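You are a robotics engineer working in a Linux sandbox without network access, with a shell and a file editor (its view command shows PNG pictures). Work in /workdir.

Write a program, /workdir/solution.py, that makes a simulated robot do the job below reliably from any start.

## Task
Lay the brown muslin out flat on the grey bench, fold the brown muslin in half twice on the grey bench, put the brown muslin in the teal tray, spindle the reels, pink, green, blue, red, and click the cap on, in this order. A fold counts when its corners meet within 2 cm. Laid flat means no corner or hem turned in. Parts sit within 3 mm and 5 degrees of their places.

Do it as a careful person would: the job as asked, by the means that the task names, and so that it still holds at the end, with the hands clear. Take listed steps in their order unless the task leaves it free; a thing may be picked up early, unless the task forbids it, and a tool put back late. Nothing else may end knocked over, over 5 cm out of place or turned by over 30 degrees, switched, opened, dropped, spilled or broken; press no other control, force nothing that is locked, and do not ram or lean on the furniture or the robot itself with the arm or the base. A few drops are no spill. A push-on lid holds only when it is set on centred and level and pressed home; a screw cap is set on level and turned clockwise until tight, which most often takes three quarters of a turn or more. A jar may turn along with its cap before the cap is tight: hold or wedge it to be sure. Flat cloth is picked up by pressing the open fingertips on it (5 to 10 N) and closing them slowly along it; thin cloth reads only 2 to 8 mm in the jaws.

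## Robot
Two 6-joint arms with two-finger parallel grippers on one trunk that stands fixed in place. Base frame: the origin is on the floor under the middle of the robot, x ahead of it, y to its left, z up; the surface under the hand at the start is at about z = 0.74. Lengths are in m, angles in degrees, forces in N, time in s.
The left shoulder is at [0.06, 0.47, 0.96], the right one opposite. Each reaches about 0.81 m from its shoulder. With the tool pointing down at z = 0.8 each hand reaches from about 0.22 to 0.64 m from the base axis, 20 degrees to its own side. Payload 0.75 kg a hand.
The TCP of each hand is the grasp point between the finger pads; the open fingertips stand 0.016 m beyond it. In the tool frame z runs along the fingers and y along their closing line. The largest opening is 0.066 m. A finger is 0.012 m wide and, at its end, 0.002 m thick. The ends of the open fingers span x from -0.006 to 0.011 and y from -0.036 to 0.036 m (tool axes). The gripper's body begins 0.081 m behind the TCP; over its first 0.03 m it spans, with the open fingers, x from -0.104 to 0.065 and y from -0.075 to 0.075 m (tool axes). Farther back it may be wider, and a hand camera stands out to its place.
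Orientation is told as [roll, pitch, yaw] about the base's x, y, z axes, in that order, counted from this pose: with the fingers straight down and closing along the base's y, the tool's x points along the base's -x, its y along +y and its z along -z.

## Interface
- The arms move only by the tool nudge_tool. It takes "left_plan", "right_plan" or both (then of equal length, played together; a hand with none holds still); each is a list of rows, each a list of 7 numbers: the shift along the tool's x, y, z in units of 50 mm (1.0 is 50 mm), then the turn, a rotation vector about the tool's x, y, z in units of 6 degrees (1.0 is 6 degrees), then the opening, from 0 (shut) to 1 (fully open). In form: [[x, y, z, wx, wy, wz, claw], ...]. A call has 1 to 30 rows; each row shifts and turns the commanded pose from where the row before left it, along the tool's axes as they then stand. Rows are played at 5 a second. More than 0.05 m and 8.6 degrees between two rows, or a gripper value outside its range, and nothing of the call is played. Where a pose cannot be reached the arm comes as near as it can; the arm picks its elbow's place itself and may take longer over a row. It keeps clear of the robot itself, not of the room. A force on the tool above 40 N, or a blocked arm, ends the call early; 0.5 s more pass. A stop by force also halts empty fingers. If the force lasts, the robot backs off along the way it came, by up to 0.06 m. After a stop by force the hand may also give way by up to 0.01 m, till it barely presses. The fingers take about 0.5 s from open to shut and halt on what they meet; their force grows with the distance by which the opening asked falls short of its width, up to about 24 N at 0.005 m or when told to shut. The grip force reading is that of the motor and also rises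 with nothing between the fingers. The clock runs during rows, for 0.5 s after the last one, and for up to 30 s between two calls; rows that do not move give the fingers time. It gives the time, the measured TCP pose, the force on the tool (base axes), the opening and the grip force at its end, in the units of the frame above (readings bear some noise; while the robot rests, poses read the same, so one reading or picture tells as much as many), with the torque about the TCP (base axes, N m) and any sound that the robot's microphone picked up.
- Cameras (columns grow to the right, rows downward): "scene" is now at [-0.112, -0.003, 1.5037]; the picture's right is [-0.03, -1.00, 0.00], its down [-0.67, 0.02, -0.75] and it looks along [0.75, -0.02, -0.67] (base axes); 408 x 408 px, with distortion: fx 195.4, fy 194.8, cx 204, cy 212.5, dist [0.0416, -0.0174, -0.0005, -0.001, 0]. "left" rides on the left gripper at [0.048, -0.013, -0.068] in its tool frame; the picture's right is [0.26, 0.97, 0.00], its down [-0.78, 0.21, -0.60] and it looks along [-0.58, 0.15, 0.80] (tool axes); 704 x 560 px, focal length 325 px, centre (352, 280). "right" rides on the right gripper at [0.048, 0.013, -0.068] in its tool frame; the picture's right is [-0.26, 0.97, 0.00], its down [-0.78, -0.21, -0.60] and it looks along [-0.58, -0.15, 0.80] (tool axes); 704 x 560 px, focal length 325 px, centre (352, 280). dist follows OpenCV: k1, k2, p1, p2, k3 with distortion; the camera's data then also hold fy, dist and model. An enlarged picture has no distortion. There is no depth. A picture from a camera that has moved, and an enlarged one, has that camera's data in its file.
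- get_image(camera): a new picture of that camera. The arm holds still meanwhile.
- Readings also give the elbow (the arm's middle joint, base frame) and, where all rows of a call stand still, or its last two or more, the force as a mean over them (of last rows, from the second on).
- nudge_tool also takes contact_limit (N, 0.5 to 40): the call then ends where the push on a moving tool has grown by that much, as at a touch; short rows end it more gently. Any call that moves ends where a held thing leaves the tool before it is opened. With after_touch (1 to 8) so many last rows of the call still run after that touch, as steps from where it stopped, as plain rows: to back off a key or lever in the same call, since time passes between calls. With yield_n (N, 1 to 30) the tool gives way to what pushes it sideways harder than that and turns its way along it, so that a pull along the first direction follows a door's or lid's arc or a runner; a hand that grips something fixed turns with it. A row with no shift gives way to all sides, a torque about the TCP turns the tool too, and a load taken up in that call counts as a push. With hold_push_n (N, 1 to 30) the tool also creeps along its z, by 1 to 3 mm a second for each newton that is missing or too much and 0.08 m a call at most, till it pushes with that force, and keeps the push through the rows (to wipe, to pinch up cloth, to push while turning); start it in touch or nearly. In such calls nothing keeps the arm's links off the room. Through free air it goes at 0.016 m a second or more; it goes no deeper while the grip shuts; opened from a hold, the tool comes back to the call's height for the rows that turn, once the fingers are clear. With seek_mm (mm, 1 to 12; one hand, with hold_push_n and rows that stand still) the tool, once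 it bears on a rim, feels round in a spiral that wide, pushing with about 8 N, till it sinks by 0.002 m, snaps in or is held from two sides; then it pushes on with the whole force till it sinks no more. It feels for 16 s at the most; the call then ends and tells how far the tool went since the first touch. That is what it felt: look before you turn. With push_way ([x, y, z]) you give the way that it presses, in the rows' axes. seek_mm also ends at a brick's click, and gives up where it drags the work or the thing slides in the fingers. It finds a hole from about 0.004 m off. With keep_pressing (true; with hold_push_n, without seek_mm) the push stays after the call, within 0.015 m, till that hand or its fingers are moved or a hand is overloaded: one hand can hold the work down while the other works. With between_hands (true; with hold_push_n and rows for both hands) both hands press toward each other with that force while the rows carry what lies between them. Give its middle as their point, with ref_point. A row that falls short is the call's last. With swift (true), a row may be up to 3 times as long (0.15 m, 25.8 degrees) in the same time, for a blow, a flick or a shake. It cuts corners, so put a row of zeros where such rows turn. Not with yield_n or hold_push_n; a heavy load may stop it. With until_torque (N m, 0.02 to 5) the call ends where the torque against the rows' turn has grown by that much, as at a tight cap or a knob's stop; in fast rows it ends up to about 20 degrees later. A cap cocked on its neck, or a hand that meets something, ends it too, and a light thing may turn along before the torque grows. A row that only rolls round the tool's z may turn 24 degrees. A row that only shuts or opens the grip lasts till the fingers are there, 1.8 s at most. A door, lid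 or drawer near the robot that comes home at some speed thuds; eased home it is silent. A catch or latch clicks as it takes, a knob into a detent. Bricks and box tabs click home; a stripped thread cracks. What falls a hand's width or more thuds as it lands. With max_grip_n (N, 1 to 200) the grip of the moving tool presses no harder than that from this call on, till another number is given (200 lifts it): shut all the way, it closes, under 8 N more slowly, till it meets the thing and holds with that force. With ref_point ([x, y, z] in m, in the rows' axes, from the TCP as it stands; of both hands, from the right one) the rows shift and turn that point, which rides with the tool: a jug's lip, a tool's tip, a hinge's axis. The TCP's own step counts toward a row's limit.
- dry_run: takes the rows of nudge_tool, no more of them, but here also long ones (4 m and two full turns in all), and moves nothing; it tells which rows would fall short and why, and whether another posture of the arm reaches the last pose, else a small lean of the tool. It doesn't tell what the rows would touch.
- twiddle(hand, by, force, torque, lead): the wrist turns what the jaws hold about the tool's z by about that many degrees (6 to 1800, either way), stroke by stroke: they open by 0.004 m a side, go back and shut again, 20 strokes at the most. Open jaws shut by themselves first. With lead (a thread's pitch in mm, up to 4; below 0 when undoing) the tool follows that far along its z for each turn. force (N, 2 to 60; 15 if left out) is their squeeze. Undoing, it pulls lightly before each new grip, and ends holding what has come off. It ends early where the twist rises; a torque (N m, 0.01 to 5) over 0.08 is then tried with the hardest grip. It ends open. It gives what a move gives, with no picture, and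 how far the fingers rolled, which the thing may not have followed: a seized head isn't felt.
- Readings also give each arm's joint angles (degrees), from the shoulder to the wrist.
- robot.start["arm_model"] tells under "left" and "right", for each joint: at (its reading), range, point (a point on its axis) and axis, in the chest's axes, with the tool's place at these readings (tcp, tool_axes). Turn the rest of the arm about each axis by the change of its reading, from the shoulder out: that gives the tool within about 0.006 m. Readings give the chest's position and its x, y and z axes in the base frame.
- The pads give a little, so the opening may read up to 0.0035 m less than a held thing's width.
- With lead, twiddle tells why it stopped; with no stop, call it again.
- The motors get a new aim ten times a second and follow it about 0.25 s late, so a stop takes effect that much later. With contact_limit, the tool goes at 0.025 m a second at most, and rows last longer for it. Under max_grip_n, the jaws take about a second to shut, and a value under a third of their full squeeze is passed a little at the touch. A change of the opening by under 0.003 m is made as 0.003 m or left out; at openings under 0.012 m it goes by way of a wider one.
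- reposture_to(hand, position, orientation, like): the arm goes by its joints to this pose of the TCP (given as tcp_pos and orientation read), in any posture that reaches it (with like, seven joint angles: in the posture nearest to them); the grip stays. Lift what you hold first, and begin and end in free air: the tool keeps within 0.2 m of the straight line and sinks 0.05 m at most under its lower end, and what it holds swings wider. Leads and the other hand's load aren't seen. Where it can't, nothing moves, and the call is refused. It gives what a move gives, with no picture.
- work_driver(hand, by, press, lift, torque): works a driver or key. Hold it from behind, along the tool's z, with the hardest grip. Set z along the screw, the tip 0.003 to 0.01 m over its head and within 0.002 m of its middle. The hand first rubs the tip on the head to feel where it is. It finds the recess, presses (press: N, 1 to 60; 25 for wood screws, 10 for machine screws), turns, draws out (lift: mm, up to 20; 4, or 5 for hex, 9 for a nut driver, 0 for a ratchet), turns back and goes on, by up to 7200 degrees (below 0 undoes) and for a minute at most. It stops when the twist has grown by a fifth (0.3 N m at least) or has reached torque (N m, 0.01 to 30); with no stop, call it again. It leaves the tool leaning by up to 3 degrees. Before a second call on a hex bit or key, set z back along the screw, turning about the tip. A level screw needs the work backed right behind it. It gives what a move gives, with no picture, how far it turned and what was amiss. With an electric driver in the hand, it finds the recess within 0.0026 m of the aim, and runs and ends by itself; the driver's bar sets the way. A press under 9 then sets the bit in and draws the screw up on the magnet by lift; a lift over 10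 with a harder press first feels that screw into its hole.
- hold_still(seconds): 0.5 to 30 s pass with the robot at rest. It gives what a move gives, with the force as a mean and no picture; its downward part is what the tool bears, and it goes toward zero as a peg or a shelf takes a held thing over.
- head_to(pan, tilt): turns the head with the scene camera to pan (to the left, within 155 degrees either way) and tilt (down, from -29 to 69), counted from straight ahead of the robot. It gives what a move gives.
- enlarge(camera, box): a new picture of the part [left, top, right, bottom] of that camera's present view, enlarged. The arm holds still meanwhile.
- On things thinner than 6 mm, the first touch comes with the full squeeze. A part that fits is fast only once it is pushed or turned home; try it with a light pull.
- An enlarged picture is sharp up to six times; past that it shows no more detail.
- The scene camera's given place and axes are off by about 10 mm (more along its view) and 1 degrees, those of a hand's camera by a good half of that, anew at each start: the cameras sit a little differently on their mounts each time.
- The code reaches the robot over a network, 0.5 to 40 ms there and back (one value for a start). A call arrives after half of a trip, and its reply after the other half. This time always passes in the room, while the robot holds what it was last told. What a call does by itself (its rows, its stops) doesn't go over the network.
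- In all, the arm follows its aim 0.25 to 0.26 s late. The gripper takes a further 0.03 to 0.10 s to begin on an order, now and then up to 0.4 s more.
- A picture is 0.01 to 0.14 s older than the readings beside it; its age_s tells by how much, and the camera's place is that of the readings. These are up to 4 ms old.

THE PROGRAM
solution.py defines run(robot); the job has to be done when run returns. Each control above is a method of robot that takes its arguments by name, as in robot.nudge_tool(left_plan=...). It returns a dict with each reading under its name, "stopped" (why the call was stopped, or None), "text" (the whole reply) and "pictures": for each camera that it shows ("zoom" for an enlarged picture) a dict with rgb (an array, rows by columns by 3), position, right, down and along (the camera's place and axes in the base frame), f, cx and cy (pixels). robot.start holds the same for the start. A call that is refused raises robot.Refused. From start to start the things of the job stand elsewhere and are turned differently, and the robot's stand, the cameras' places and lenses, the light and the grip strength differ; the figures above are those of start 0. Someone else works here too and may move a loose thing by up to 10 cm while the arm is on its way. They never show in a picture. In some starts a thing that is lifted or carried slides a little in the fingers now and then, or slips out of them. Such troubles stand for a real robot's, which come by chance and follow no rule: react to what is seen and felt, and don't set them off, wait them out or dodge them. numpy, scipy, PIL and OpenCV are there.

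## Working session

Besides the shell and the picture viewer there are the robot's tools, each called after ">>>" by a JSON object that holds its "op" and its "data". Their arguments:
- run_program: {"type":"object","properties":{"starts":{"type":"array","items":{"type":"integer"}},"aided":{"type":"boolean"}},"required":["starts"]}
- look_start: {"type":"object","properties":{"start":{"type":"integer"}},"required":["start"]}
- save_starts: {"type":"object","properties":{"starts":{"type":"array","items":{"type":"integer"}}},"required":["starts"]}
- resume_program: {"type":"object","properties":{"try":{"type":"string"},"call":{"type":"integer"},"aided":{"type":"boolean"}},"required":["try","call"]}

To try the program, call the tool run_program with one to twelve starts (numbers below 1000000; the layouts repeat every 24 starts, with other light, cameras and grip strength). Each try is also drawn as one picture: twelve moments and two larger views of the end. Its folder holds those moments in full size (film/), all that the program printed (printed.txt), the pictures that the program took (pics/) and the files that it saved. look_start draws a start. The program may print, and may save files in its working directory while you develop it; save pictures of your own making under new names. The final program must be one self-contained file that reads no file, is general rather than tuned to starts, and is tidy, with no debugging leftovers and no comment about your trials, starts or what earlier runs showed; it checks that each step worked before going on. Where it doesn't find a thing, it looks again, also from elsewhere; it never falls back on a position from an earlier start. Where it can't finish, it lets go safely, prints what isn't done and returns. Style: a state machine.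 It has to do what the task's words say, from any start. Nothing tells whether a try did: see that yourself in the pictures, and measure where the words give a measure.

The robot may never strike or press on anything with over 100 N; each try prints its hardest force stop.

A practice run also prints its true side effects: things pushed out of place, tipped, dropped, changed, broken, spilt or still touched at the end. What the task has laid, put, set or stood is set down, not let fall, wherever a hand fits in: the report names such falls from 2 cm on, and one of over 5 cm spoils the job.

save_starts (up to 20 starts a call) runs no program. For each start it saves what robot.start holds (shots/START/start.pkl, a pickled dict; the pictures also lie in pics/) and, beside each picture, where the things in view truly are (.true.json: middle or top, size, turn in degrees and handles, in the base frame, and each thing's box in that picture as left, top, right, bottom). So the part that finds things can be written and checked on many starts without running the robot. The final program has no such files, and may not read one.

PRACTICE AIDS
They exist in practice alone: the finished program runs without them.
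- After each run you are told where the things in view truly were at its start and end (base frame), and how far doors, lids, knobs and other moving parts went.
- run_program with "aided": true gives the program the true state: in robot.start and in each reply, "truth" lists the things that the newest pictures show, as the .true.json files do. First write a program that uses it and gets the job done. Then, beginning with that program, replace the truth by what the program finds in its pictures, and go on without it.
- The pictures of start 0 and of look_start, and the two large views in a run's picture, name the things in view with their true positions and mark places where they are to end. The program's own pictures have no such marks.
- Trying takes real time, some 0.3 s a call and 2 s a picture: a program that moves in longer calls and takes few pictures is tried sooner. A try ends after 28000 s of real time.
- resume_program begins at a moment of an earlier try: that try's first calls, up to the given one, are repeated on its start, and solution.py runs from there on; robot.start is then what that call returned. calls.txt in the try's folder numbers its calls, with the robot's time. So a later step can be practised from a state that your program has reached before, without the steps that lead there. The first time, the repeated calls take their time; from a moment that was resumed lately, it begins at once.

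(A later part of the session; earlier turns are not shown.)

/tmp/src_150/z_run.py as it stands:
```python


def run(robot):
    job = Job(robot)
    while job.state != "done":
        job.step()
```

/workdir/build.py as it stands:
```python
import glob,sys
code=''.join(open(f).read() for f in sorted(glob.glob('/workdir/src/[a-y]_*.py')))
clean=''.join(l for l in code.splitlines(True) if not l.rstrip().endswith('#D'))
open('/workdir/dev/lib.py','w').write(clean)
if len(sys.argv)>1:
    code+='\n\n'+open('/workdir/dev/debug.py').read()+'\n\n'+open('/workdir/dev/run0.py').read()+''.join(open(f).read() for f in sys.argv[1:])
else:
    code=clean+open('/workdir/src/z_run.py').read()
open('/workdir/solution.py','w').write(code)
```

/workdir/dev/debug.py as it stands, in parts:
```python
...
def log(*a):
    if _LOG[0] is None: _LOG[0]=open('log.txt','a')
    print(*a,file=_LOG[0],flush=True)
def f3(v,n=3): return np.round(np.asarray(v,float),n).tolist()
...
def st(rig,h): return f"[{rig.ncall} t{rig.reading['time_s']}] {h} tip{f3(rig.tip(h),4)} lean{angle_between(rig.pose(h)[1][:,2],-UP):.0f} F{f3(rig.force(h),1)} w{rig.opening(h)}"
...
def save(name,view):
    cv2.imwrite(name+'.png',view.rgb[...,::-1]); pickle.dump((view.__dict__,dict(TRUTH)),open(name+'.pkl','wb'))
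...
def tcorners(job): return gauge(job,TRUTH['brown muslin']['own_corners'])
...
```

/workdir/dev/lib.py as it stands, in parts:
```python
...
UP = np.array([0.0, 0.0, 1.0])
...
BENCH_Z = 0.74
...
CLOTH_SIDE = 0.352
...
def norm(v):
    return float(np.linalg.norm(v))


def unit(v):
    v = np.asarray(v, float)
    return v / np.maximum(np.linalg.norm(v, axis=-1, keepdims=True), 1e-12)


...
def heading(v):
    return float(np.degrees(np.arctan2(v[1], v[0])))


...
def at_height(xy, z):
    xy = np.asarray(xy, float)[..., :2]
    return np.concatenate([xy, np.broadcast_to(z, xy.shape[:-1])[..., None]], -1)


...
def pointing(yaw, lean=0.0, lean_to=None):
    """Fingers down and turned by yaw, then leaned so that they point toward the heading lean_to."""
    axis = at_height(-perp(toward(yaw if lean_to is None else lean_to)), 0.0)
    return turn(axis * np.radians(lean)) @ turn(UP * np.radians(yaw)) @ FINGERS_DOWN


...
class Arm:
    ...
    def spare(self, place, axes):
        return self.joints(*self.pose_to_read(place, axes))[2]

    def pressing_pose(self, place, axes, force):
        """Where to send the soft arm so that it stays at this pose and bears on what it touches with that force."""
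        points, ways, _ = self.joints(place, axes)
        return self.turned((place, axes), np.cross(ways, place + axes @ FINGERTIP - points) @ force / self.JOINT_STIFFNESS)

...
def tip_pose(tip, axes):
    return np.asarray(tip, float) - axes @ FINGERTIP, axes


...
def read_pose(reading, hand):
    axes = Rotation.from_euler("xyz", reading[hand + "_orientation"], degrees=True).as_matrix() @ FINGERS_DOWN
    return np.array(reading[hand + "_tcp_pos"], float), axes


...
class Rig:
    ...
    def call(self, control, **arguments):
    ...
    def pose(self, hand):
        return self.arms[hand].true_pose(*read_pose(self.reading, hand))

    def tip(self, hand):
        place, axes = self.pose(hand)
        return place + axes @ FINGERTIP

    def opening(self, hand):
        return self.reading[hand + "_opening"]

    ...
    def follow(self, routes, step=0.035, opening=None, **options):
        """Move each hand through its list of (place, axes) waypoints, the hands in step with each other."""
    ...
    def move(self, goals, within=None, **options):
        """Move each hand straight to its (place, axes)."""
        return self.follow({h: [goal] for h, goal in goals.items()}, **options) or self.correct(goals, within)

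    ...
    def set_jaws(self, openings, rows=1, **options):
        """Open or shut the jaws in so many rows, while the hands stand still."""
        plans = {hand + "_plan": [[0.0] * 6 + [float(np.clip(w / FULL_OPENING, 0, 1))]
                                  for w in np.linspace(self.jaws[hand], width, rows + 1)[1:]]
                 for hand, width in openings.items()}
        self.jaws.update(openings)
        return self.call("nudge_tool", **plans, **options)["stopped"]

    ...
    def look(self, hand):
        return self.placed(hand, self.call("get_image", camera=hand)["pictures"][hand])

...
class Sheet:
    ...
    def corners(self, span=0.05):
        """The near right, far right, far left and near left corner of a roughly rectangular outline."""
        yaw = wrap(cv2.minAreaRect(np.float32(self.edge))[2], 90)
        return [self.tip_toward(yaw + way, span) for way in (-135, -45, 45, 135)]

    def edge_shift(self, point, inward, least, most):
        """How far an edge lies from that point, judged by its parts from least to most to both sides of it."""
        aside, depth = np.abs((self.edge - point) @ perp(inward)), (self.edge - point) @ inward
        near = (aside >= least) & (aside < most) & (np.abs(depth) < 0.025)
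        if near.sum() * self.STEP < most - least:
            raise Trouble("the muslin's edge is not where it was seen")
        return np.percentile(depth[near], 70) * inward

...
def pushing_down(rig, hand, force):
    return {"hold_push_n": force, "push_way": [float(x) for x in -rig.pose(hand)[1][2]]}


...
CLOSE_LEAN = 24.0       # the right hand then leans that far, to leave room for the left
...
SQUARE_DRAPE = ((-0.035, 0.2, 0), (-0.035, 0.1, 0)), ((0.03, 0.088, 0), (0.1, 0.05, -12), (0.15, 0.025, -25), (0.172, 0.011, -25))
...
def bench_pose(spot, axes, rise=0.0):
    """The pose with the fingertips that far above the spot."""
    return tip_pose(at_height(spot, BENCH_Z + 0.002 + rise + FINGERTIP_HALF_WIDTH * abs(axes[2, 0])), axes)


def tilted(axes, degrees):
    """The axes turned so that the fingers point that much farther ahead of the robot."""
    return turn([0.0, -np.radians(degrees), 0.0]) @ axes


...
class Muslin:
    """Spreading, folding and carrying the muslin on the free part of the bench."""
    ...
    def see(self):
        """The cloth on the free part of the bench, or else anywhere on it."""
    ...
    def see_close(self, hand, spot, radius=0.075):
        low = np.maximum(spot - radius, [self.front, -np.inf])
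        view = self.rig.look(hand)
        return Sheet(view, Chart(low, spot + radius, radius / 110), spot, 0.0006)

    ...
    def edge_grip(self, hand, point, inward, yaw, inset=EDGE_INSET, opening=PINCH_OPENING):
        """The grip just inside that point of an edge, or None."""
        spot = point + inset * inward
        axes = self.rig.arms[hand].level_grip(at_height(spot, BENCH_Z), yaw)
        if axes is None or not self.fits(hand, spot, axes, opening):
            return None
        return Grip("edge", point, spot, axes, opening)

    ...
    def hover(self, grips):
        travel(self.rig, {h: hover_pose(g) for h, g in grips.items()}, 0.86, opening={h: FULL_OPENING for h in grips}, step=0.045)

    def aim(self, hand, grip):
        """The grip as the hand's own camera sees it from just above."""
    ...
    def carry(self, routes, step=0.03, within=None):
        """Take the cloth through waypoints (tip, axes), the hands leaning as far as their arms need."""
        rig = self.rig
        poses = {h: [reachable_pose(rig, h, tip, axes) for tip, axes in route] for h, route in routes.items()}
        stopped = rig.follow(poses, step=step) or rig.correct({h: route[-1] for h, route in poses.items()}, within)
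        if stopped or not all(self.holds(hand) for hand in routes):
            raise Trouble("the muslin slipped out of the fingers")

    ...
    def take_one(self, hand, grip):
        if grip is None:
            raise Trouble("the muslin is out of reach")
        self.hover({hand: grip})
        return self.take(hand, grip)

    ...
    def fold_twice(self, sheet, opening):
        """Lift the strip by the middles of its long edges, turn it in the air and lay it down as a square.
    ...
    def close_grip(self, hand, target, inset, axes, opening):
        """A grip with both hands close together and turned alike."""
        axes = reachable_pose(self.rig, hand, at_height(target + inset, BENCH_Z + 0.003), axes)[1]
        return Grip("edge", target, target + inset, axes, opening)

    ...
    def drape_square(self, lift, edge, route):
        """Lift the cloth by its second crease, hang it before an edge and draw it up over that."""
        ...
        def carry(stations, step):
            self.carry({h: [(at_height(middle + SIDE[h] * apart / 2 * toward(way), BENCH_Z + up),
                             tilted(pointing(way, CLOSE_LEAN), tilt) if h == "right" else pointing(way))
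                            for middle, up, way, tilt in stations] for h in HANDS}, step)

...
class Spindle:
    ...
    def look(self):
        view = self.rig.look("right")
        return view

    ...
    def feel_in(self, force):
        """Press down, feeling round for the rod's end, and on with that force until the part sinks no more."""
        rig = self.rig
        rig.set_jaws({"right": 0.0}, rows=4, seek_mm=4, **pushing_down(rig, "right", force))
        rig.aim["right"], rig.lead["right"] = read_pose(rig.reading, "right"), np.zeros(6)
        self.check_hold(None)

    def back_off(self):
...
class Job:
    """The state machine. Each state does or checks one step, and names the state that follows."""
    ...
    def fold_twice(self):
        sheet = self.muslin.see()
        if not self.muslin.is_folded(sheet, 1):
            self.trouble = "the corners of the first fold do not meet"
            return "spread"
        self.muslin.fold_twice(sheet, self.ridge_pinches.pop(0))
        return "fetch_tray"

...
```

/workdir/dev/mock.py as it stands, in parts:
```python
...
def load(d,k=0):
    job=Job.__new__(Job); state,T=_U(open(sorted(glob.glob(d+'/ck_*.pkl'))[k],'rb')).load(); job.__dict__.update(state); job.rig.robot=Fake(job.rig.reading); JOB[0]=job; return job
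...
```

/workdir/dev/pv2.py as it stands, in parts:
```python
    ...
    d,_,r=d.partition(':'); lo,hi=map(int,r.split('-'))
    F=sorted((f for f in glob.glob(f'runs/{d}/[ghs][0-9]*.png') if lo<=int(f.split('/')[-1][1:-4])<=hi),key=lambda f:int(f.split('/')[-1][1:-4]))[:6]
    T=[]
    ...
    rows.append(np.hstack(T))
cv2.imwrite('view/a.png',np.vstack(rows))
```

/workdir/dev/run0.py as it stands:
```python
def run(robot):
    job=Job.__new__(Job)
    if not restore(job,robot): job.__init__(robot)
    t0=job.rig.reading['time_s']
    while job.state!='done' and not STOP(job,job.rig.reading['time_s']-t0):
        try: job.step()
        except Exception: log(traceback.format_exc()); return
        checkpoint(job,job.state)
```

```bash
cd /workdir; cat > dev/t56.py <<'EOF'
def STOP(job,t): return job.state!='fold_twice' or t>5
def _pop():
    L=open('/workdir/dev/queue.txt').read().splitlines(); open('/workdir/dev/queue.txt','w').write('\n'.join(L[1:])); return eval('dict('+L[0]+')')
def pk(rig,tag):
    save(f'g{rig.ncall:03d}', rig.look("right")); rig.call('get_image',camera='scene'); c=tcorners(rig); t=rig.tip('right')
    log('>>',tag,[round(1000*norm((p-t)[:2])) for p in c],f3((c[:,1]-t[1])*1000,0),'w',rig.opening('left'),st(rig,'right'))
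def f2(self,sheet,o=None):
    V=_pop(); log(V); rig=self.rig; self.square_middle=min(self.right+0.088,0.03)
    near_right, far_right, far_left, near_left = (tip.corner for tip in sheet.corners())
    crease, hems = (far_left + far_right) / 2, (near_left + near_right) / 2
    along = unit(crease - hems)
    if V.get('left'):
        left = self.take_one("left", self.edge_grip("left", crease, -along, heading(along), 0.009, V['left']))
        self.carry({"left": [(at_height(left.spot, BENCH_Z + 0.006), left.axes)]})
    right = self.close_grip("right", hems, 0 * along, pointing(heading(along), CLOSE_LEAN), V['w'])
    self.hover({"right": right})
    spot = right.spot + self.see_close("right", right.spot).edge_shift(hems, along, 0.0, 0.03) + V['inset']*along
    axes=right.axes; press=V.get('press',4.0)
    down = bench_pose(spot, axes)
    rig.move({"right": (down[0] + 0.012 * UP, axes)}, within=0.0015, opening={"right": V['w']})
    rig.follow({"right": [down, rig.arms["right"].pressing_pose(*down, -0.7 * press * UP)]}, step=0.008, pressing=True)
    rig.set_jaws({"right": V['w']}, rows=2, **pushing_down(rig, "right", press))
    log('pressed',f3(spot,4),st(rig,'right')); save(f'g{rig.ncall:03d}', rig.look("right"))
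    rig.set_jaws({"right": V['narrow']}, rows=5, **pushing_down(rig, "right", press))
    log('raked',st(rig,'right')); save(f'g{rig.ncall:03d}', rig.look("right"))
    rig.follow({"right":[bench_pose(spot,axes,V['up']),bench_pose(spot+V['deeper']*along,axes,V['up']),bench_pose(spot+V['deeper']*along,axes,V['rise'])]},step=0.005)
    log('in',st(rig,'right')); save(f'g{rig.ncall:03d}', rig.look("right"))
    rig.set_jaws({"right": 0.0})
    pk(rig,'shut')
    if V.get('left') and rig.opening('right')>0.0023:
        self.drape_square(((0.0, 0.11), (0.0, 0.2)), np.array([self.front, self.square_middle]), SQUARE_DRAPE)
    else:
        rig.follow({"right":[bench_pose(spot, right.axes, 0.04)]},step=0.02); pk(rig,'up')
Muslin.fold_twice=f2
def ft(self):
    self.muslin.fold_twice(self.muslin.see()); return 'fetch_tray'
Job.fold_twice=ft
EOF
cat > dev/queue.txt <<'EOF'
w=0.044,inset=0.0065,narrow=0.013,up=0.004,deeper=0.011,rise=0.003,left=0.036
EOF
python build.py dev/t56.py
```

```text
(no output)
```

>>> {"op": "resume_program", "data": {"try": "146_start12", "call": 341, "aided": true}}

```text
start 12: the program ran to its end; ended at 574 s after 33 calls; force stops 0; side effects: ck tray was pushed out of place; ck muslin is still touched; picture: runs/158_start12/film.png
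truly, at the start (base frame, m): brown muslin middle [0.494, 0.033, 0.765], its own corners [[0.455, 0.028, 0.743], [0.511, -0.055, 0.751], [0.499, 0.109, 0.772], [0.479, 0.162, 0.741]], 17% lying open; grey bench top [0.63, 0.085, 0.74], turned -90.0 degrees; tray top [0.469, 0.299, 0.745], turned -88.0 degrees; pink lace reel middle [0.295, -0.105, 0.756], turned 167.0 degrees; green lace reel middle [0.37, -0.334, 0.756], turned 179.0 degrees; blue lace reel middle [0.344, -0.193, 0.76], turned -66.0 degrees; red lace reel middle [0.32, -0.268, 0.76], turned -90.0 degrees; wooden end cap middle [0.37, -0.09, 0.749], turned -159.0 degrees; small project board middle [0.42, -0.22, 0.744], turned -90.0 degrees; reel spindle middle [0.51, -0.195, 0.805], turned -90.0 degrees; teal tray middle [0.469, 0.299, 0.755], turned -88.0 degrees
truly, at the end (base frame, m): brown muslin middle [0.365, 0.101, 0.746], its own corners [[0.286, -0.057, 0.747], [0.296, -0.055, 0.743], [0.273, 0.244, 0.749], [0.277, 0.259, 0.741]], 44% lying open; grey bench top [0.63, 0.085, 0.74], turned -90.0 degrees; tray top [0.367, 0.623, 0.745], turned -90.0 degrees; pink lace reel middle [0.295, -0.105, 0.756], turned 167.0 degrees; blue lace reel middle [0.344, -0.193, 0.76], turned -66.0 degrees; wooden end cap middle [0.37, -0.09, 0.749], turned -159.0 degrees; reel spindle middle [0.51, -0.195, 0.805], turned -90.0 degrees; small project board middle [0.42, -0.22, 0.744], turned -90.0 degrees
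```

```bash
cd /workdir; cat runs/158_start12/log.txt; cat > dev/pv3.py <<'EOF'
import cv2,numpy as np,glob,sys
T=[]
for d in sys.argv[1:]:
    d,_,r=d.partition(':'); lo,hi=map(int,(r or '0-9999').split('-'))
    F=sorted((f for f in glob.glob(f'runs/{d}/[ghs][0-9]*.png') if lo<=int(f.split('/')[-1][1:-4])<=hi),key=lambda f:int(f.split('/')[-1][1:-4]))
    for f in F:
        im=cv2.imread(f); im=cv2.resize(im[60:400,130:600] if im.shape[1]==704 else im[60:355],(470,340),interpolation=cv2.INTER_CUBIC); cv2.putText(im,d[:3]+d[9:]+' '+f.split('/')[-1][:-4],(5,20),0,0.6,(0,0,255),2); T.append(im)
while len(T)%4: T.append(T[0]*0)
cv2.imwrite('view/a.png',np.vstack([np.hstack(T[i:i+4]) for i in range(0,min(len(T),24),4)]))
EOF
python dev/pv3.py 158_start12:352-999
```

```text
restore /workdir/runs/146_start12/ck_0341_fold_twice.pkl 0.0002
s342 share 0.51 (0.282,-0.072 a95 c1.8 b5.0) (0.448,-0.068 a103 c1.8 b2.4) (0.463,0.281 a85 c1.3 b1.9) (0.284,0.281 a95 c0.8 b0.0)
     true [[0.285, -0.071, 0.748], [0.298, -0.073, 0.741], [0.283, 0.278, 0.748], [0.285, 0.283, 0.741]] open 0.5 top 0.756
{'w': 0.044, 'inset': 0.0065, 'narrow': 0.013, 'up': 0.004, 'deeper': 0.011, 'rise': 0.003, 'left': 0.036}
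  pressed edge [0.444, 0.106] yaw 1 [350 t552.3] left tip[0.446, 0.1055, 0.7443] lean1 F[-1.7, 0.9, 8.2] w0.0357
  shut [352 t556.4] left tip[0.4459, 0.1057, 0.7605] lean0 F[0.2, 0.0, -1.4] w0.0016
pressed [0.2899, 0.1044] [363 t567.3] right tip[0.2902, 0.1046, 0.7473] lean25 F[1.9, 2.9, 8.6] w0.043
raked [365 t570.3] right tip[0.2888, 0.0998, 0.7467] lean24 F[-0.5, -1.0, 4.5] w0.0126
in [367 t572.3] right tip[0.3023, 0.1057, 0.7599] lean25 F[-2.0, -7.2, 2.4] w0.0122
>> shut [164, 161, 149, 160] [-163.0, -161.0, 148.0, 159.0] w 0.0016 [371 t573.1] right tip[0.3023, 0.1058, 0.7599] lean25 F[-1.6, -4.9, 1.4] w0.0021
>> up [158, 155, 146, 160] [-157.0, -155.0, 144.0, 159.0] w 0.0016 [374 t574.3] right tip[0.2944, 0.0992, 0.7808] lean25 F[2.8, 8.6, -2.8] w0.0021
== checkpoint 374 fetch_tray 574.3
```

View /workdir/view/a.png

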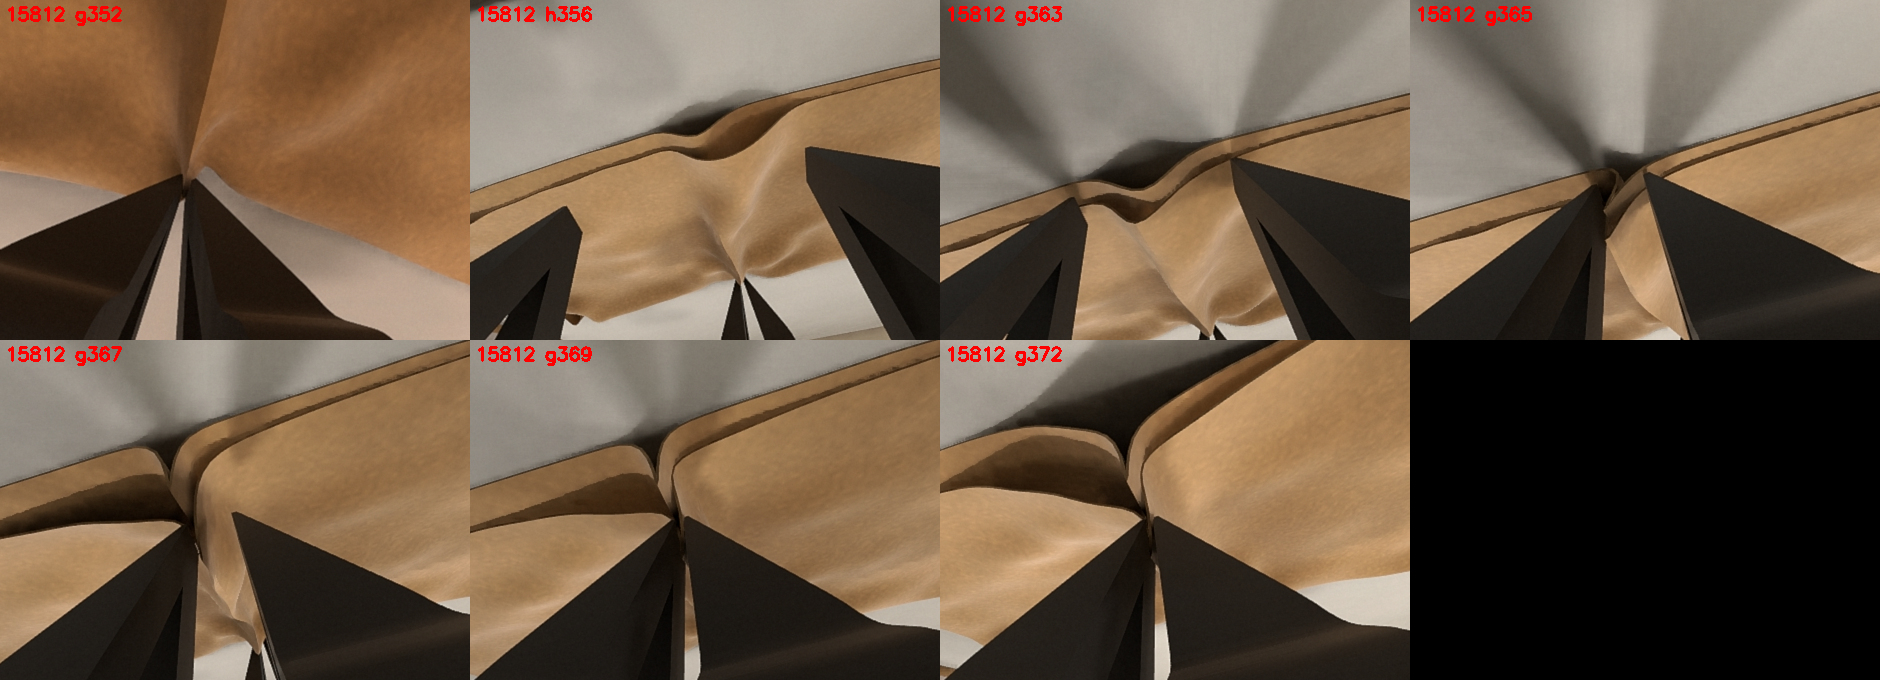

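```bash
cd /workdir; python - <<'EOF'
s=open('dev/t56.py').read()
s=s.replace("""    rig.follow({"right":[bench_pose(spot,axes,V['up']),bench_pose(spot+V['deeper']*along,axes,V['up']),bench_pose(spot+V['deeper']*along,axes,V['rise'])]},step=0.005)""",
"""    rig.aim["right"], rig.lead["right"] = read_pose(rig.reading, "right"), np.zeros(6)
    place,ax=rig.pose("right")
    rig.move({"right":(place+at_height(V['deeper']*along,V['up']),ax)},step=0.004)""")
open('dev/t56.py','w').write(s)
EOF
cat > dev/queue.txt <<'EOF'
w=0.044,inset=0.0055,narrow=0.013,up=0.0,deeper=0.009,left=0.036
EOF
python build.py dev/t56.py
```

```text
(no output)
```

>>> {"op": "resume_program", "data": {"try": "146_start12", "call": 341, "aided": true}}

```text
start 12: the program ran to its end; ended at 573 s after 33 calls; force stops 1, the hardest at 40 N; side effects: ck tray was pushed out of place; ck muslin is still touched; picture: runs/159_start12/film.png
truly, at the start (base frame, m): brown muslin middle [0.494, 0.033, 0.765], its own corners [[0.455, 0.028, 0.743], [0.511, -0.055, 0.751], [0.499, 0.109, 0.772], [0.479, 0.162, 0.741]], 17% lying open; grey bench top [0.63, 0.085, 0.74], turned -90.0 degrees; tray top [0.469, 0.299, 0.745], turned -88.0 degrees; pink lace reel middle [0.295, -0.105, 0.756], turned 167.0 degrees; green lace reel middle [0.37, -0.334, 0.756], turned 179.0 degrees; blue lace reel middle [0.344, -0.193, 0.76], turned -66.0 degrees; red lace reel middle [0.32, -0.268, 0.76], turned -90.0 degrees; wooden end cap middle [0.37, -0.09, 0.749], turned -159.0 degrees; small project board middle [0.42, -0.22, 0.744], turned -90.0 degrees; reel spindle middle [0.51, -0.195, 0.805], turned -90.0 degrees; teal tray middle [0.469, 0.299, 0.755], turned -88.0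 degrees
truly, at the end (base frame, m): brown muslin middle [0.375, 0.106, 0.743], its own corners [[0.297, -0.064, 0.748], [0.311, -0.066, 0.741], [0.298, 0.275, 0.748], [0.298, 0.279, 0.741]], 47% lying open; grey bench top [0.63, 0.085, 0.74], turned -90.0 degrees; tray top [0.367, 0.623, 0.745], turned -90.0 degrees; pink lace reel middle [0.295, -0.105, 0.756], turned 167.0 degrees; blue lace reel middle [0.344, -0.193, 0.76], turned -66.0 degrees; red lace reel middle [0.32, -0.268, 0.76], turned -90.0 degrees; wooden end cap middle [0.37, -0.09, 0.749], turned -159.0 degrees; reel spindle middle [0.51, -0.195, 0.805], turned -90.0 degrees; small project board middle [0.42, -0.22, 0.744], turned -90.0 degrees
```

```bash
cd /workdir; cat runs/159_start12/log.txt; python dev/pv3.py 159_start12:352-999
```

```text
restore /workdir/runs/146_start12/ck_0341_fold_twice.pkl 0.0002
s342 share 0.51 (0.282,-0.072 a95 c1.8 b5.0) (0.448,-0.068 a103 c1.8 b2.4) (0.463,0.281 a85 c1.3 b1.9) (0.284,0.281 a95 c0.8 b0.0)
     true [[0.285, -0.071, 0.748], [0.298, -0.073, 0.741], [0.283, 0.278, 0.748], [0.285, 0.283, 0.741]] open 0.5 top 0.756
{'w': 0.044, 'inset': 0.0055, 'narrow': 0.013, 'up': 0.0, 'deeper': 0.009, 'left': 0.036}
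  pressed edge [0.444, 0.106] yaw 1 [350 t551.6] left tip[0.4468, 0.105, 0.7444] lean1 F[-1.5, 0.6, 8.5] w0.0355
  shut [352 t554.8] left tip[0.4466, 0.1067, 0.7635] lean0 F[0.1, -0.5, -2.2] w0.0018
pressed [0.2889, 0.1044] [363 t565.8] right tip[0.2876, 0.1049, 0.7468] lean25 F[1.1, 5.0, 9.6] w0.0435
raked [365 t569.3] right tip[0.2846, 0.1004, 0.7454] lean24 F[-1.4, -2.6, 6.2] w0.0134
in [367 t571.2] right tip[0.2853, 0.1015, 0.7451] lean24 F[-5.3, -10.5, 11.1] w0.0115
   STOP 369 stopped in row 1 (right hand): the force on the tool passed its limit at 40 N (the readings are from after the stop); the commanded pose is now the me
>> shut [165, 169, 174, 178] [-165.0, -167.0, 174.0, 178.0] w 0.0016 [371 t572.1] right tip[0.2856, 0.0998, 0.745] lean23 F[-0.3, 0.5, -0.7] w0.0019
>> up [167, 170, 172, 176] [-167.0, -169.0, 172.0, 176.0] w 0.0016 [374 t573.3] right tip[0.2891, 0.1016, 0.7861] lean25 F[1.8, 8.8, -2.9] w0.0
== checkpoint 374 fetch_tray 573.3
```

View /workdir/view/a.png

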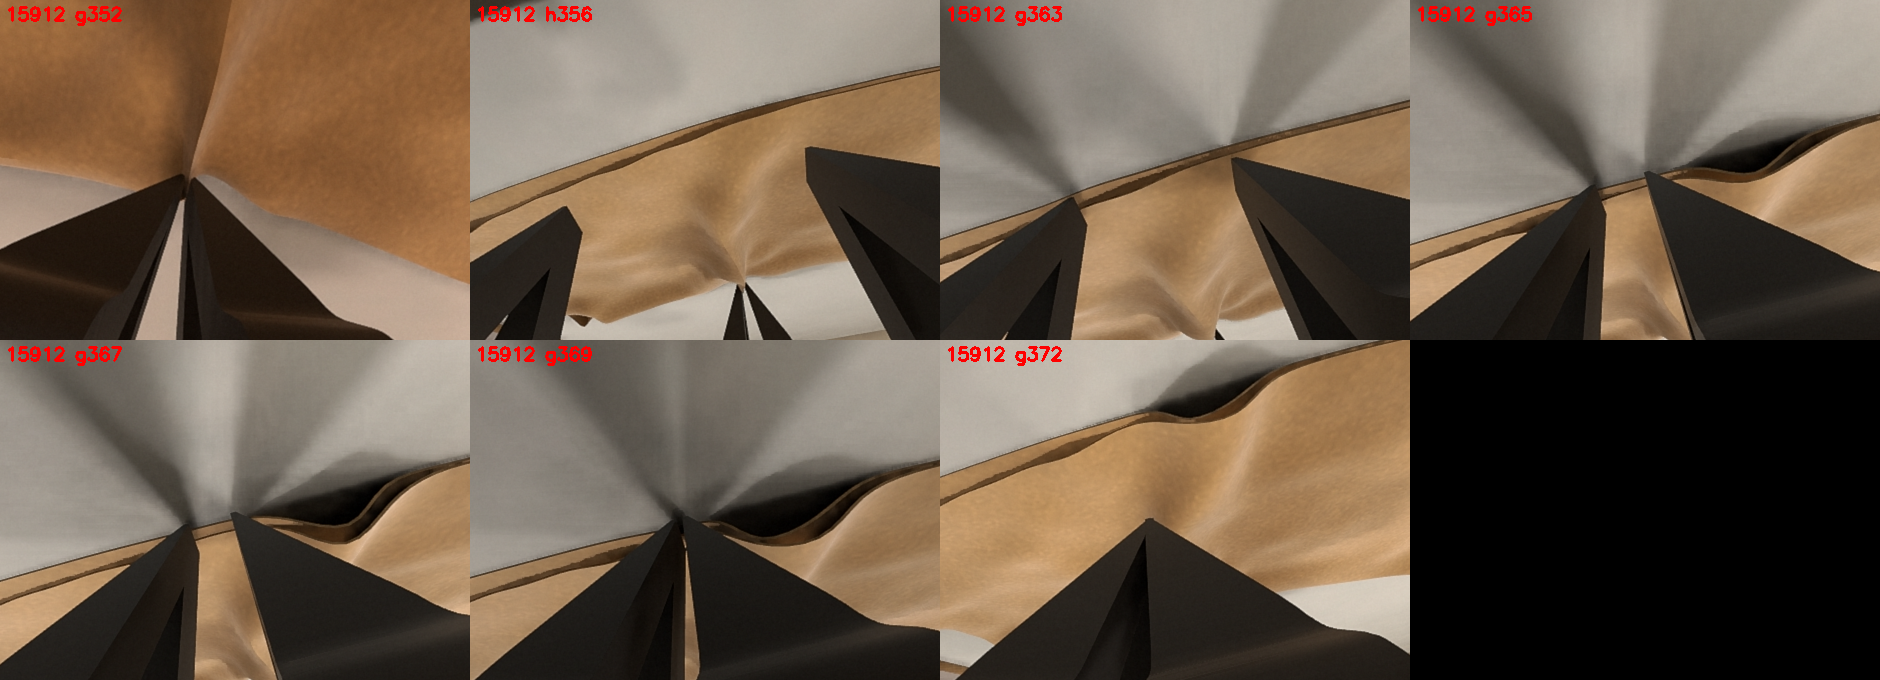

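```bash
cd /workdir; cat > dev/t57.py <<'EOF'
def STOP(job,t): return job.state!='fold_twice' or t>5
def _pop():
    L=open('/workdir/dev/queue.txt').read().splitlines(); open('/workdir/dev/queue.txt','w').write('\n'.join(L[1:])); return eval('dict('+L[0]+')')
def pk(rig,tag):
    save(f'g{rig.ncall:03d}', rig.look("right")); rig.call('get_image',camera='scene'); c=tcorners(rig)
    log('>>',tag,'pleat',f3(1000*(CLOTH_SIDE-norm((c[0]-c[2])[:2])),0),f3(1000*(CLOTH_SIDE-norm((c[1]-c[3])[:2])),0),st(rig,'left'))
def f2(self,sheet,o=None):
    V=_pop(); log(V); rig=self.rig; self.square_middle=min(self.right+0.088,0.03)
    near_right, far_right, far_left, near_left = (tip.corner for tip in sheet.corners())
    crease, hems = (far_left + far_right) / 2, (near_left + near_right) / 2
    along = unit(crease - hems)
    left = self.take_one("left", self.edge_grip("left", crease, -along, heading(along), 0.009, V['left']))
    right = self.close_grip("right", hems, 0 * along, pointing(heading(along), CLOSE_LEAN), 0.05)
    self.carry({"left": [(at_height(left.spot, BENCH_Z + 0.008), left.axes)]})
    self.hover({"right": right})
    pk(rig,'pinched')
    for pull,up,tilt,step in V['moves']:
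        self.carry({"left": [(at_height(left.spot+pull*along, BENCH_Z + up), tilted(left.axes,tilt))]},step)
        pk(rig,(pull,up,tilt))
Muslin.fold_twice=f2
def ft(self):
    self.muslin.fold_twice(self.muslin.see()); return 'fetch_tray'
Job.fold_twice=ft
EOF
cat > dev/queue.txt <<'EOF'
left=0.036,moves=((0,0.01,-15,0.03),(0,0.011,-30,0.03),(0,0.012,-45,0.03),(0.02,0.012,-45,0.03),(0.05,0.012,-45,0.03),(0.05,0.008,0,0.03))
EOF
python build.py dev/t57.py; export OMP_NUM_THREADS=1; python - <<'EOF'
exec(open('/workdir/dev/mock.py').read()); job=load('/workdir/runs/145_start14')
import numpy as np
G=type(job).step.__globals__
globals().update({k:v for k,v in G.items() if not k.startswith('__')})
for x,y in ((0.445,0.06),(0.445,0.11),(0.5,0.06),(0.5,0.11)):
    print(x,y,[round(job.rig.arms['left'].spare(*tip_pose(np.array([x,y,0.75]),tilted(pointing(0),t))),0) for t in (20,0,-15,-30,-45)])
EOF
```

```text
0.445 0.06 [np.float64(9.0), np.float64(9.0), np.float64(-7.0), np.float64(-13.0), np.float64(-16.0)]
0.445 0.11 [np.float64(9.0), np.float64(9.0), np.float64(8.0), np.float64(-13.0), np.float64(-16.0)]
0.5 0.06 [np.float64(9.0), np.float64(-6.0), np.float64(-11.0), np.float64(-13.0), np.float64(-15.0)]
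0.5 0.11 [np.float64(9.0), np.float64(9.0), np.float64(-11.0), np.float64(-13.0), np.float64(-16.0)]
```

>>> {"op": "resume_program", "data": {"try": "146_start12", "call": 341, "aided": true}}

```text
start 12: the program ran to its end; ended at 568 s after 34 calls; force stops 0; side effects: ck tray was pushed out of place; ck muslin is still touched; picture: runs/160_start12/film.png
truly, at the start (base frame, m): brown muslin middle [0.494, 0.033, 0.765], its own corners [[0.455, 0.028, 0.743], [0.511, -0.055, 0.751], [0.499, 0.109, 0.772], [0.479, 0.162, 0.741]], 17% lying open; grey bench top [0.63, 0.085, 0.74], turned -90.0 degrees; tray top [0.469, 0.299, 0.745], turned -88.0 degrees; pink lace reel middle [0.295, -0.105, 0.756], turned 167.0 degrees; green lace reel middle [0.37, -0.334, 0.756], turned 179.0 degrees; blue lace reel middle [0.344, -0.193, 0.76], turned -66.0 degrees; red lace reel middle [0.32, -0.268, 0.76], turned -90.0 degrees; wooden end cap middle [0.37, -0.09, 0.749], turned -159.0 degrees; small project board middle [0.42, -0.22, 0.744], turned -90.0 degrees; reel spindle middle [0.51, -0.195, 0.805], turned -90.0 degrees; teal tray middle [0.469, 0.299, 0.755], turned -88.0 degrees
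truly, at the end (base frame, m): brown muslin middle [0.416, 0.105, 0.744], its own corners [[0.333, -0.05, 0.748], [0.346, -0.047, 0.742], [0.321, 0.248, 0.747], [0.319, 0.256, 0.741]], 44% lying open; grey bench top [0.63, 0.085, 0.74], turned -90.0 degrees; pink lace reel middle [0.295, -0.105, 0.756], turned 167.0 degrees; blue lace reel middle [0.344, -0.193, 0.76], turned -66.0 degrees; wooden end cap middle [0.37, -0.09, 0.749], turned -159.0 degrees; reel spindle middle [0.51, -0.195, 0.805], turned -90.0 degrees; small project board middle [0.42, -0.22, 0.744], turned -90.0 degrees
```

```bash
cd /workdir; cat runs/160_start12/log.txt; python dev/pv3.py 160_start12:349-999
```

```text
restore /workdir/runs/146_start12/ck_0341_fold_twice.pkl 0.0002
s342 share 0.51 (0.282,-0.072 a96 c1.7 b4.6) (0.448,-0.068 a103 c1.8 b2.4) (0.463,0.280 a85 c1.1 b0.0) (0.284,0.281 a95 c0.8 b0.0)
     true [[0.285, -0.071, 0.748], [0.298, -0.073, 0.741], [0.283, 0.278, 0.748], [0.285, 0.283, 0.741]] open 0.5 top 0.756
{'left': 0.036, 'moves': ((0, 0.01, -15, 0.03), (0, 0.011, -30, 0.03), (0, 0.012, -45, 0.03), (0.02, 0.012, -45, 0.03), (0.05, 0.012, -45, 0.03), (0.05, 0.008, 0, 0.03))}
  pressed edge [0.444, 0.106] yaw 1 [350 t551.9] left tip[0.4455, 0.1058, 0.7445] lean1 F[0.0, -1.5, 10.8] w0.0358
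  shut [352 t555.9] left tip[0.4442, 0.1068, 0.76] lean0 F[-0.4, -0.8, -2.3] w0.0018
>> pinched pleat 13.0 5.0 [357 t560.3] left tip[0.4446, 0.1054, 0.7533] lean0 F[0.4, -1.5, 2.1] w0.0018
>> (0, 0.01, -15) pleat 12.0 4.0 [360 t561.7] left tip[0.443, 0.1057, 0.7493] lean15 F[-5.8, 4.6, 1.0] w0.0018
>> (0, 0.011, -30) pleat 12.0 7.0 [363 t563.0] left tip[0.4445, 0.1066, 0.7501] lean24 F[-6.4, 5.8, 1.3] w0.0018
>> (0, 0.012, -45) pleat 12.0 7.0 [366 t564.2] left tip[0.4429, 0.1047, 0.7517] lean31 F[4.5, -3.2, -0.5] w0.0018
>> (0.02, 0.012, -45) pleat 31.0 25.0 [369 t565.1] left tip[0.4639, 0.1082, 0.7496] lean30 F[-6.9, 4.9, 1.5] w0.0018
>> (0.05, 0.012, -45) pleat 53.0 45.0 [372 t566.4] left tip[0.4939, 0.1085, 0.7491] lean27 F[7.7, -5.3, -2.3] w0.0018
>> (0.05, 0.008, 0) pleat 54.0 48.0 [375 t568.2] left tip[0.4951, 0.1065, 0.7496] lean0 F[5.9, -4.3, -0.8] w0.0018
== checkpoint 375 fetch_tray 568.2
```

View /workdir/view/a.png

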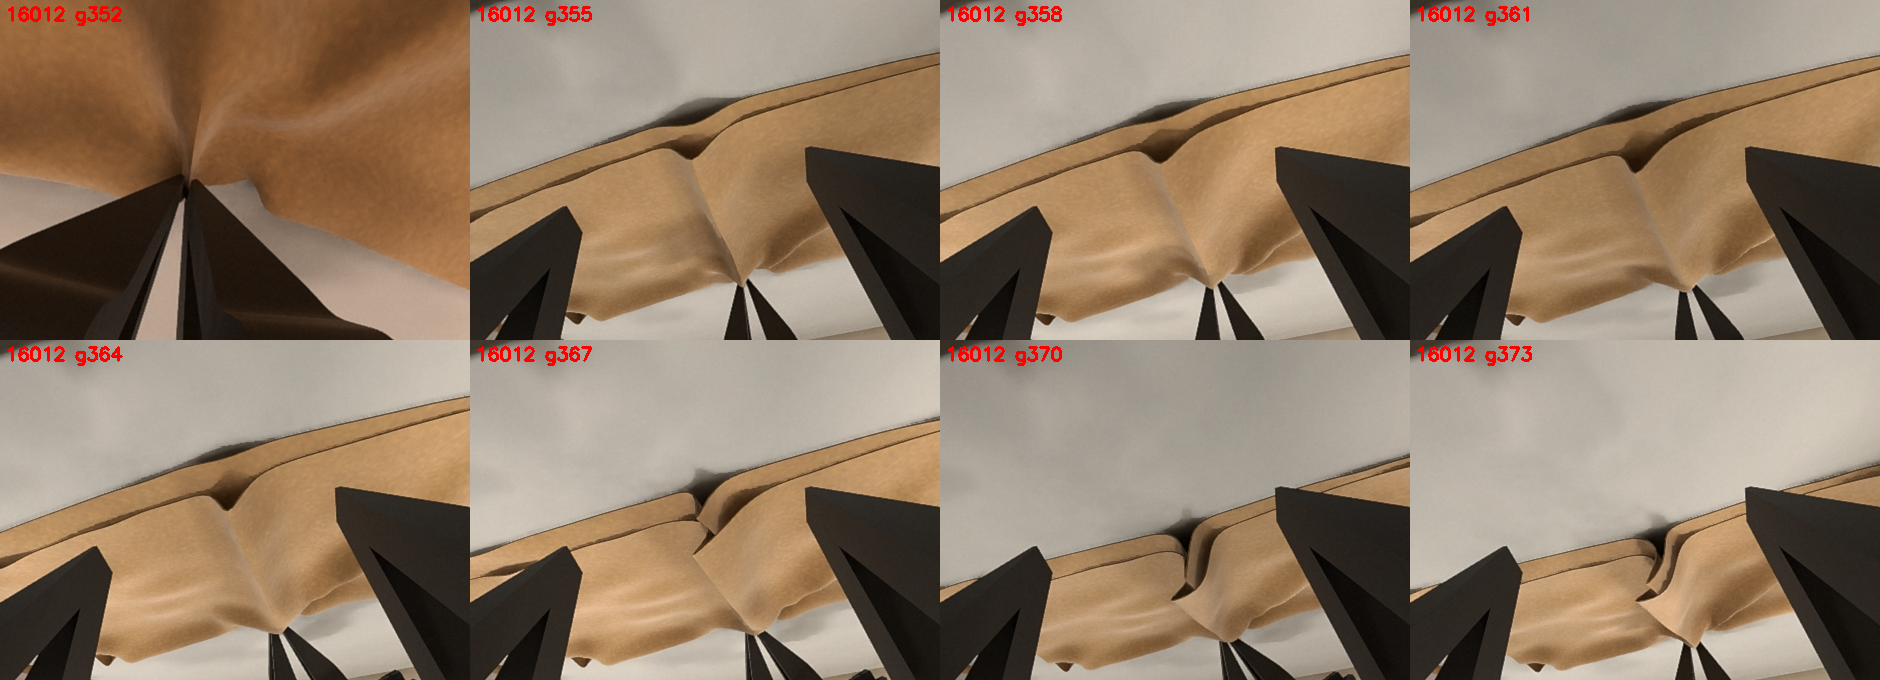

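```bash
cd /workdir; for f in runs/145_start*/log.txt; do echo "== $f"; grep -E "^  pleat|^  ridge|^   laid|^   ridge|TROUBLE fold_twice|folded 2|^  shut .*right.*lean2[3-9]" $f | cut -c1-170 | sed 's/F\[[^]]*\]//' ; done | grep -v "^==.*XX" | head -120
```

```text
== runs/145_start0/log.txt
  shut [84 t137.3] right tip[0.461, 0.0104, 0.7656] lean24  w0.002
  shut [210 t350.1] right tip[0.4647, 0.0567, 0.7696] lean27  w0.002
  pleat 0.048
  ridge [0.348, 0.059] [0.005, -0.0] [338 t547.0] right tip[0.3533, 0.0595, 0.7466] lean24  w0.0148
  shut [339 t548.1] right tip[0.3536, 0.0599, 0.7464] lean24  w0.0031
   ridge [-2.0, -2.0, 3.0] [-4.0, -2.0, 0.0] low [0.321, -0.084] [0.34, 0.204] top 0.769
   laid [-1.0, -4.0, -3.0] [-1.0, 1.0, -1.0] [2.0, -4.0, 0.0] low [0.304, -0.112] [0.304, -0.112] [0.304, -0.112] top 0.767
   folded 2 [4.0, -9.0, -6.0, 2.0] 1.02
   folded 2 [4.0, -7.0, -5.0, 4.0] 1.03
== runs/145_start1/log.txt
  shut [182 t304.6] right tip[0.392, 0.1044, 0.7692] lean24  w0.0028
  pleat 0.051
  ridge [0.341, 0.06] [0.006, 0.0] [340 t554.9] right tip[0.3474, 0.0612, 0.7471] lean24  w0.0152
  shut [341 t556.4] right tip[0.3478, 0.0611, 0.7485] lean24  w0.0039
   ridge [3.0, -281.0, 4.0] [2.0, -288.0, -2.0] low [0.322, 0.195] [0.325, 0.207] top 0.772
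   laid [3.0, -2.0, -4.0] [10.0, -4.0, 0.0] [2.0, 3.0, -3.0] low [0.3, -0.109] [0.3, -0.109] [0.3, -0.109] top 0.754
   folded 2 [4.0, -1.0, 6.0, 5.0] 1.06
   folded 2 [4.0, -1.0, 7.0, 5.0] 1.06
   laid [34.0, -80.0, -39.0] [54.0, -88.0, -39.0] [-2.0, 15.0, -4.0] low [0.198, 0.2] [0.198, 0.2] [0.198, 0.2] top 0.785
   folded 2 [-4.0, -11.0, -9.0, 37.0] 1.13
  pleat 0.034
  pleat 0.052
  ridge [0.365, 0.059] [0.009, -0.0] [702 t1143.3] right tip[0.3747, 0.0595, 0.747] lean24  w0.0145
  shut [703 t1144.4] right tip[0.3742, 0.0579, 0.7468] lean24  w0.0
  ridge [0.365, 0.059] [0.009, -0.0] [716 t1155.2] right tip[0.3748, 0.0602, 0.7464] lean25  w0.0147
  shut [717 t1160.7] right tip[0.3747, 0.0594, 0.7466] lean25  w0.003
   ridge [10.0, 302.0, 5.0] [19.0, 300.0, 4.0] low [0.351, -0.084] [0.351, -0.092] top 0.771
TROUBLE fold_twice the muslin slipped out of the fingers
== runs/145_start12/log.txt
  pleat 0.054
  ridge [0.289, 0.103] [0.007, -0.0] [555 t883.8] right tip[0.2966, 0.1029, 0.7471] lean25  w0.0147
  shut [556 t885.3] right tip[0.2965, 0.1012, 0.7468] lean25  w0.0034
   ridge [-2.0, 3.0, 2.0] [-6.0, 5.0, 2.0] low [0.274, 0.247] [0.28, -0.045] top 0.77
   laid [-3.0, -7.0, 3.0] [-1.0, -3.0, 2.0] [5.0, -7.0, -4.0] low [0.25, -0.067] [0.25, -0.067] [0.25, -0.067] top 0.757
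   folded 2 [8.0, -13.0, 3.0, 4.0] 1.03
   folded 2 [8.0, -12.0, 3.0, 4.0] 1.04
   laid [10.0, 3.0, -1.0] [-5.0, 17.0, -1.0] [3.0, -5.0, -7.0] low [0.261, 0.133] [0.261, 0.133] [0.261, 0.133] top 0.774
   folded 2 [2.0, -6.0, -10.0, -2.0] 1.02
== runs/145_start14/log.txt
  shut [165 t268.1] right tip[0.3452, 0.1261, 0.7637] lean23  w0.0016
  pleat 0.052
  ridge [0.349, 0.059] [0.003, 0.0] [313 t497.6] right tip[0.3516, 0.0587, 0.7472] lean24  w0.015
  shut [314 t503.1] right tip[0.3517, 0.059, 0.7474] lean24  w0.007
   ridge [-10.0, 291.0, 0.0] [-10.0, 276.0, -1.0] low [0.338, -0.088] [0.337, -0.09] top 0.769
   laid [-6.0, -1.0, 1.0] [-3.0, 3.0, 0.0] [7.0, -4.0, 2.0] low [0.309, -0.108] [0.309, -0.108] [0.309, -0.108] top 0.751
   folded 2 [5.0, -2.0, 6.0, 1.0] 1.05
   folded 2 [5.0, -2.0, 7.0, 1.0] 1.05
   laid [-7.0, 6.0, 2.0] [-3.0, 2.0, 0.0] [3.0, 6.0, 4.0] low [0.262, 0.104] [0.262, 0.104] [0.262, 0.104] top 0.766
   folded 2 [8.0, -13.0, 1.0, 8.0] 1.02
== runs/145_start17/log.txt
  pleat 0.045
  pleat 0.065
  ridge [0.36, 0.055] [0.011, -0.0] [236 t375.5] right tip[0.3705, 0.0545, 0.7466] lean24  w0.0144
  shut [237 t376.7] right tip[0.3705, 0.0535, 0.7462] lean24  w0.0
  ridge [0.36, 0.055] [0.011, -0.0] [246 t384.3] right tip[0.3703, 0.0554, 0.7465] lean24  w0.0148
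  shut [247 t385.2] right tip[0.3705, 0.0557, 0.7465] lean24  w0.0
  ridge [0.36, 0.055] [0.011, -0.0] [258 t394.5] right tip[0.3715, 0.0571, 0.747] lean24  w0.0148
  shut [259 t395.4] right tip[0.3718, 0.0568, 0.7469] lean24  w0.0016
TROUBLE fold_twice the fingers did not catch all layers
  pleat 0.053
  ridge [0.339, 0.06] [0.005, 0.0] [640 t1012.0] right tip[0.344, 0.0589, 0.747] lean24  w0.0148
  shut [641 t1013.2] right tip[0.3437, 0.0596, 0.7469] lean24  w0.0031
   ridge [2.0, -3.0, 6.0] [-3.0, 3.0, 1.0] low [0.318, 0.203] [0.324, -0.087] top 0.77
   laid [3.0, -2.0, 5.0] [-1.0, -2.0, 1.0] [4.0, -2.0, -2.0] low [0.296, -0.107] [0.296, -0.107] [0.296, -0.107] top 0.752
   folded 2 [4.0, -1.0, 7.0, 2.0] 1.03
   folded 2 [4.0, -1.0, 7.0, 2.0] 1.03
   folded 2 [4.0, -1.0, 7.0, 2.0] 1.03
   laid [-0.0, 2.0, 5.0] [-2.0, 1.0, 1.0] [1.0, 0.0, -1.0] low [0.238, 0.114] [0.238, 0.114] [0.238, 0.114] top 0.76
   folded 2 [1.0, -7.0, 5.0, 5.0] 1.02
== runs/145_start2/log.txt
  pleat 0.01
  pleat 0.027
  ridge [0.328, 0.117] [0.003, -0.0] [379 t627.4] right tip[0.331, 0.1175, 0.7484] lean29  w0.0145
  shut [380 t628.5] right tip[0.3309, 0.1174, 0.7484] lean29  w0.0019
  ridge [0.328, 0.117] [0.003, -0.0] [392 t638.8] right tip[0.3316, 0.1183, 0.7482] lean29  w0.0147
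  shut [393 t639.7] right tip[0.3308, 0.1179, 0.747] lean29  w0.0
  ridge [0.328, 0.117] [0.003, -0.0] [407 t652.0] right tip[0.3321, 0.1179, 0.7479] lean29  w0.0143
  shut [408 t653.0] right tip[0.3321, 0.1163, 0.7466] lean29  w0.0
TROUBLE fold_twice the fingers did not catch all layers
== runs/145_start21/log.txt
== runs/145_start3/log.txt
== runs/145_start4/log.txt
== runs/145_start5/log.txt
  pleat 0.037
  pleat 0.053
  ridge [0.32, 0.099] [0.006, 0.0] [291 t451.7] right tip[0.3254, 0.098, 0.7473] lean25  w0.0147
  shut [292 t452.8] right tip[0.3258, 0.0984, 0.7472] lean25  w0.0013
  ridge [0.32, 0.099] [0.006, 0.0] [306 t464.7] right tip[0.3263, 0.0985, 0.7472] lean25  w0.0151
  shut [307 t465.9] right tip[0.3268, 0.0986, 0.7468] lean25  w0.0
  ridge [0.32, 0.099] [0.006, 0.0] [320 t477.1] right tip[0.3262, 0.1004, 0.7468] lean26  w0.0153
  shut [321 t482.6] right tip[0.3267, 0.1007, 0.7469] lean26  w0.0013
TROUBLE fold_twice the fingers did not catch all layers
  shut [410 t626.5] right tip[0.3846, 0.068, 0.7672] lean24  w0.0021
  shut [559 t860.7] right tip[0.4297, 0.0724, 0.7687] lean24  w0.0027
== runs/145_start8/log.txt
  shut [407 t691.8] right tip[0.3471, 0.1183, 0.7683] lean24  w0.0019
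  shut [446 t757.6] right tip[0.3606, 0.1323, 0.7632] lean27  w0.0
  shut [455 t767.7] right tip[0.3647, 0.132, 0.7669] lean27  w0.0019
  shut [510 t851.9] right tip[0.3776, 0.0729, 0.7679] lean24  w0.0024
  pleat 0.037
  pleat 0.054
  ridge [0.319, 0.104] [0.008, -0.0] [671 t1099.8] right tip[0.3283, 0.1031, 0.7477] lean27  w0.0155
  shut [672 t1101.1] right tip[0.3282, 0.1035, 0.7479] lean27  w0.0124
   ridge [-1.0, -7.0, -1.0] [-3.0, 1.0, -13.0] low [0.31, -0.039] [0.304, 0.249] top 0.766
   laid [-29.0, 210.0, -65.0] [16.0, -12.0, 0.0] [-36.0, 168.0, -53.0] low [0.235, -0.051] [0.235, -0.051] [0.235, -0.051] top 0.769
   folded 2 [0.0, -2.0, 12.0, 73.0] 1.25
== runs/145_start9/log.txt
  pleat 0.052
  ridge [0.295, 0.108] [0.006, -0.0] [351 t572.1] right tip[0.3007, 0.1088, 0.7476] lean26  w0.0152
  shut [352 t577.7] right tip[0.3018, 0.1104, 0.7484] lean26  w0.0037
   ridge [3.0, 22.0, -5.0] [1.0, -0.0, -3.0] low [0.276, 0.231] [0.278, -0.036] top 0.772
   laid [-5.0, -7.0, 1.0] [14.0, -9.0, 7.0] [-5.0, 3.0, 0.0] low [0.26, -0.067] [0.26, -0.067] [0.26, -0.067] top 0.759
   folded 2 [5.0, -4.0, 1.0, 7.0] 1.06
   folded 2 [5.0, -3.0, 2.0, 6.0] 1.06
   laid [-3.0, -11.0, 0.0] [21.0, -15.0, 8.0] [-4.0, 4.0, 0.0] low [0.24, 0.15] [0.24, 0.15] [0.24, 0.15] top 0.774
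   folded 2 [5.0, -22.0, 1.0, 8.0] 1.05
  shut [495 t834.0] right tip[0.3297, 0.1356, 0.7719] lean27  w0.002
  shut [539 t905.8] right tip[0.386, 0.0864, 0.7687] lean24  w0.0022
```

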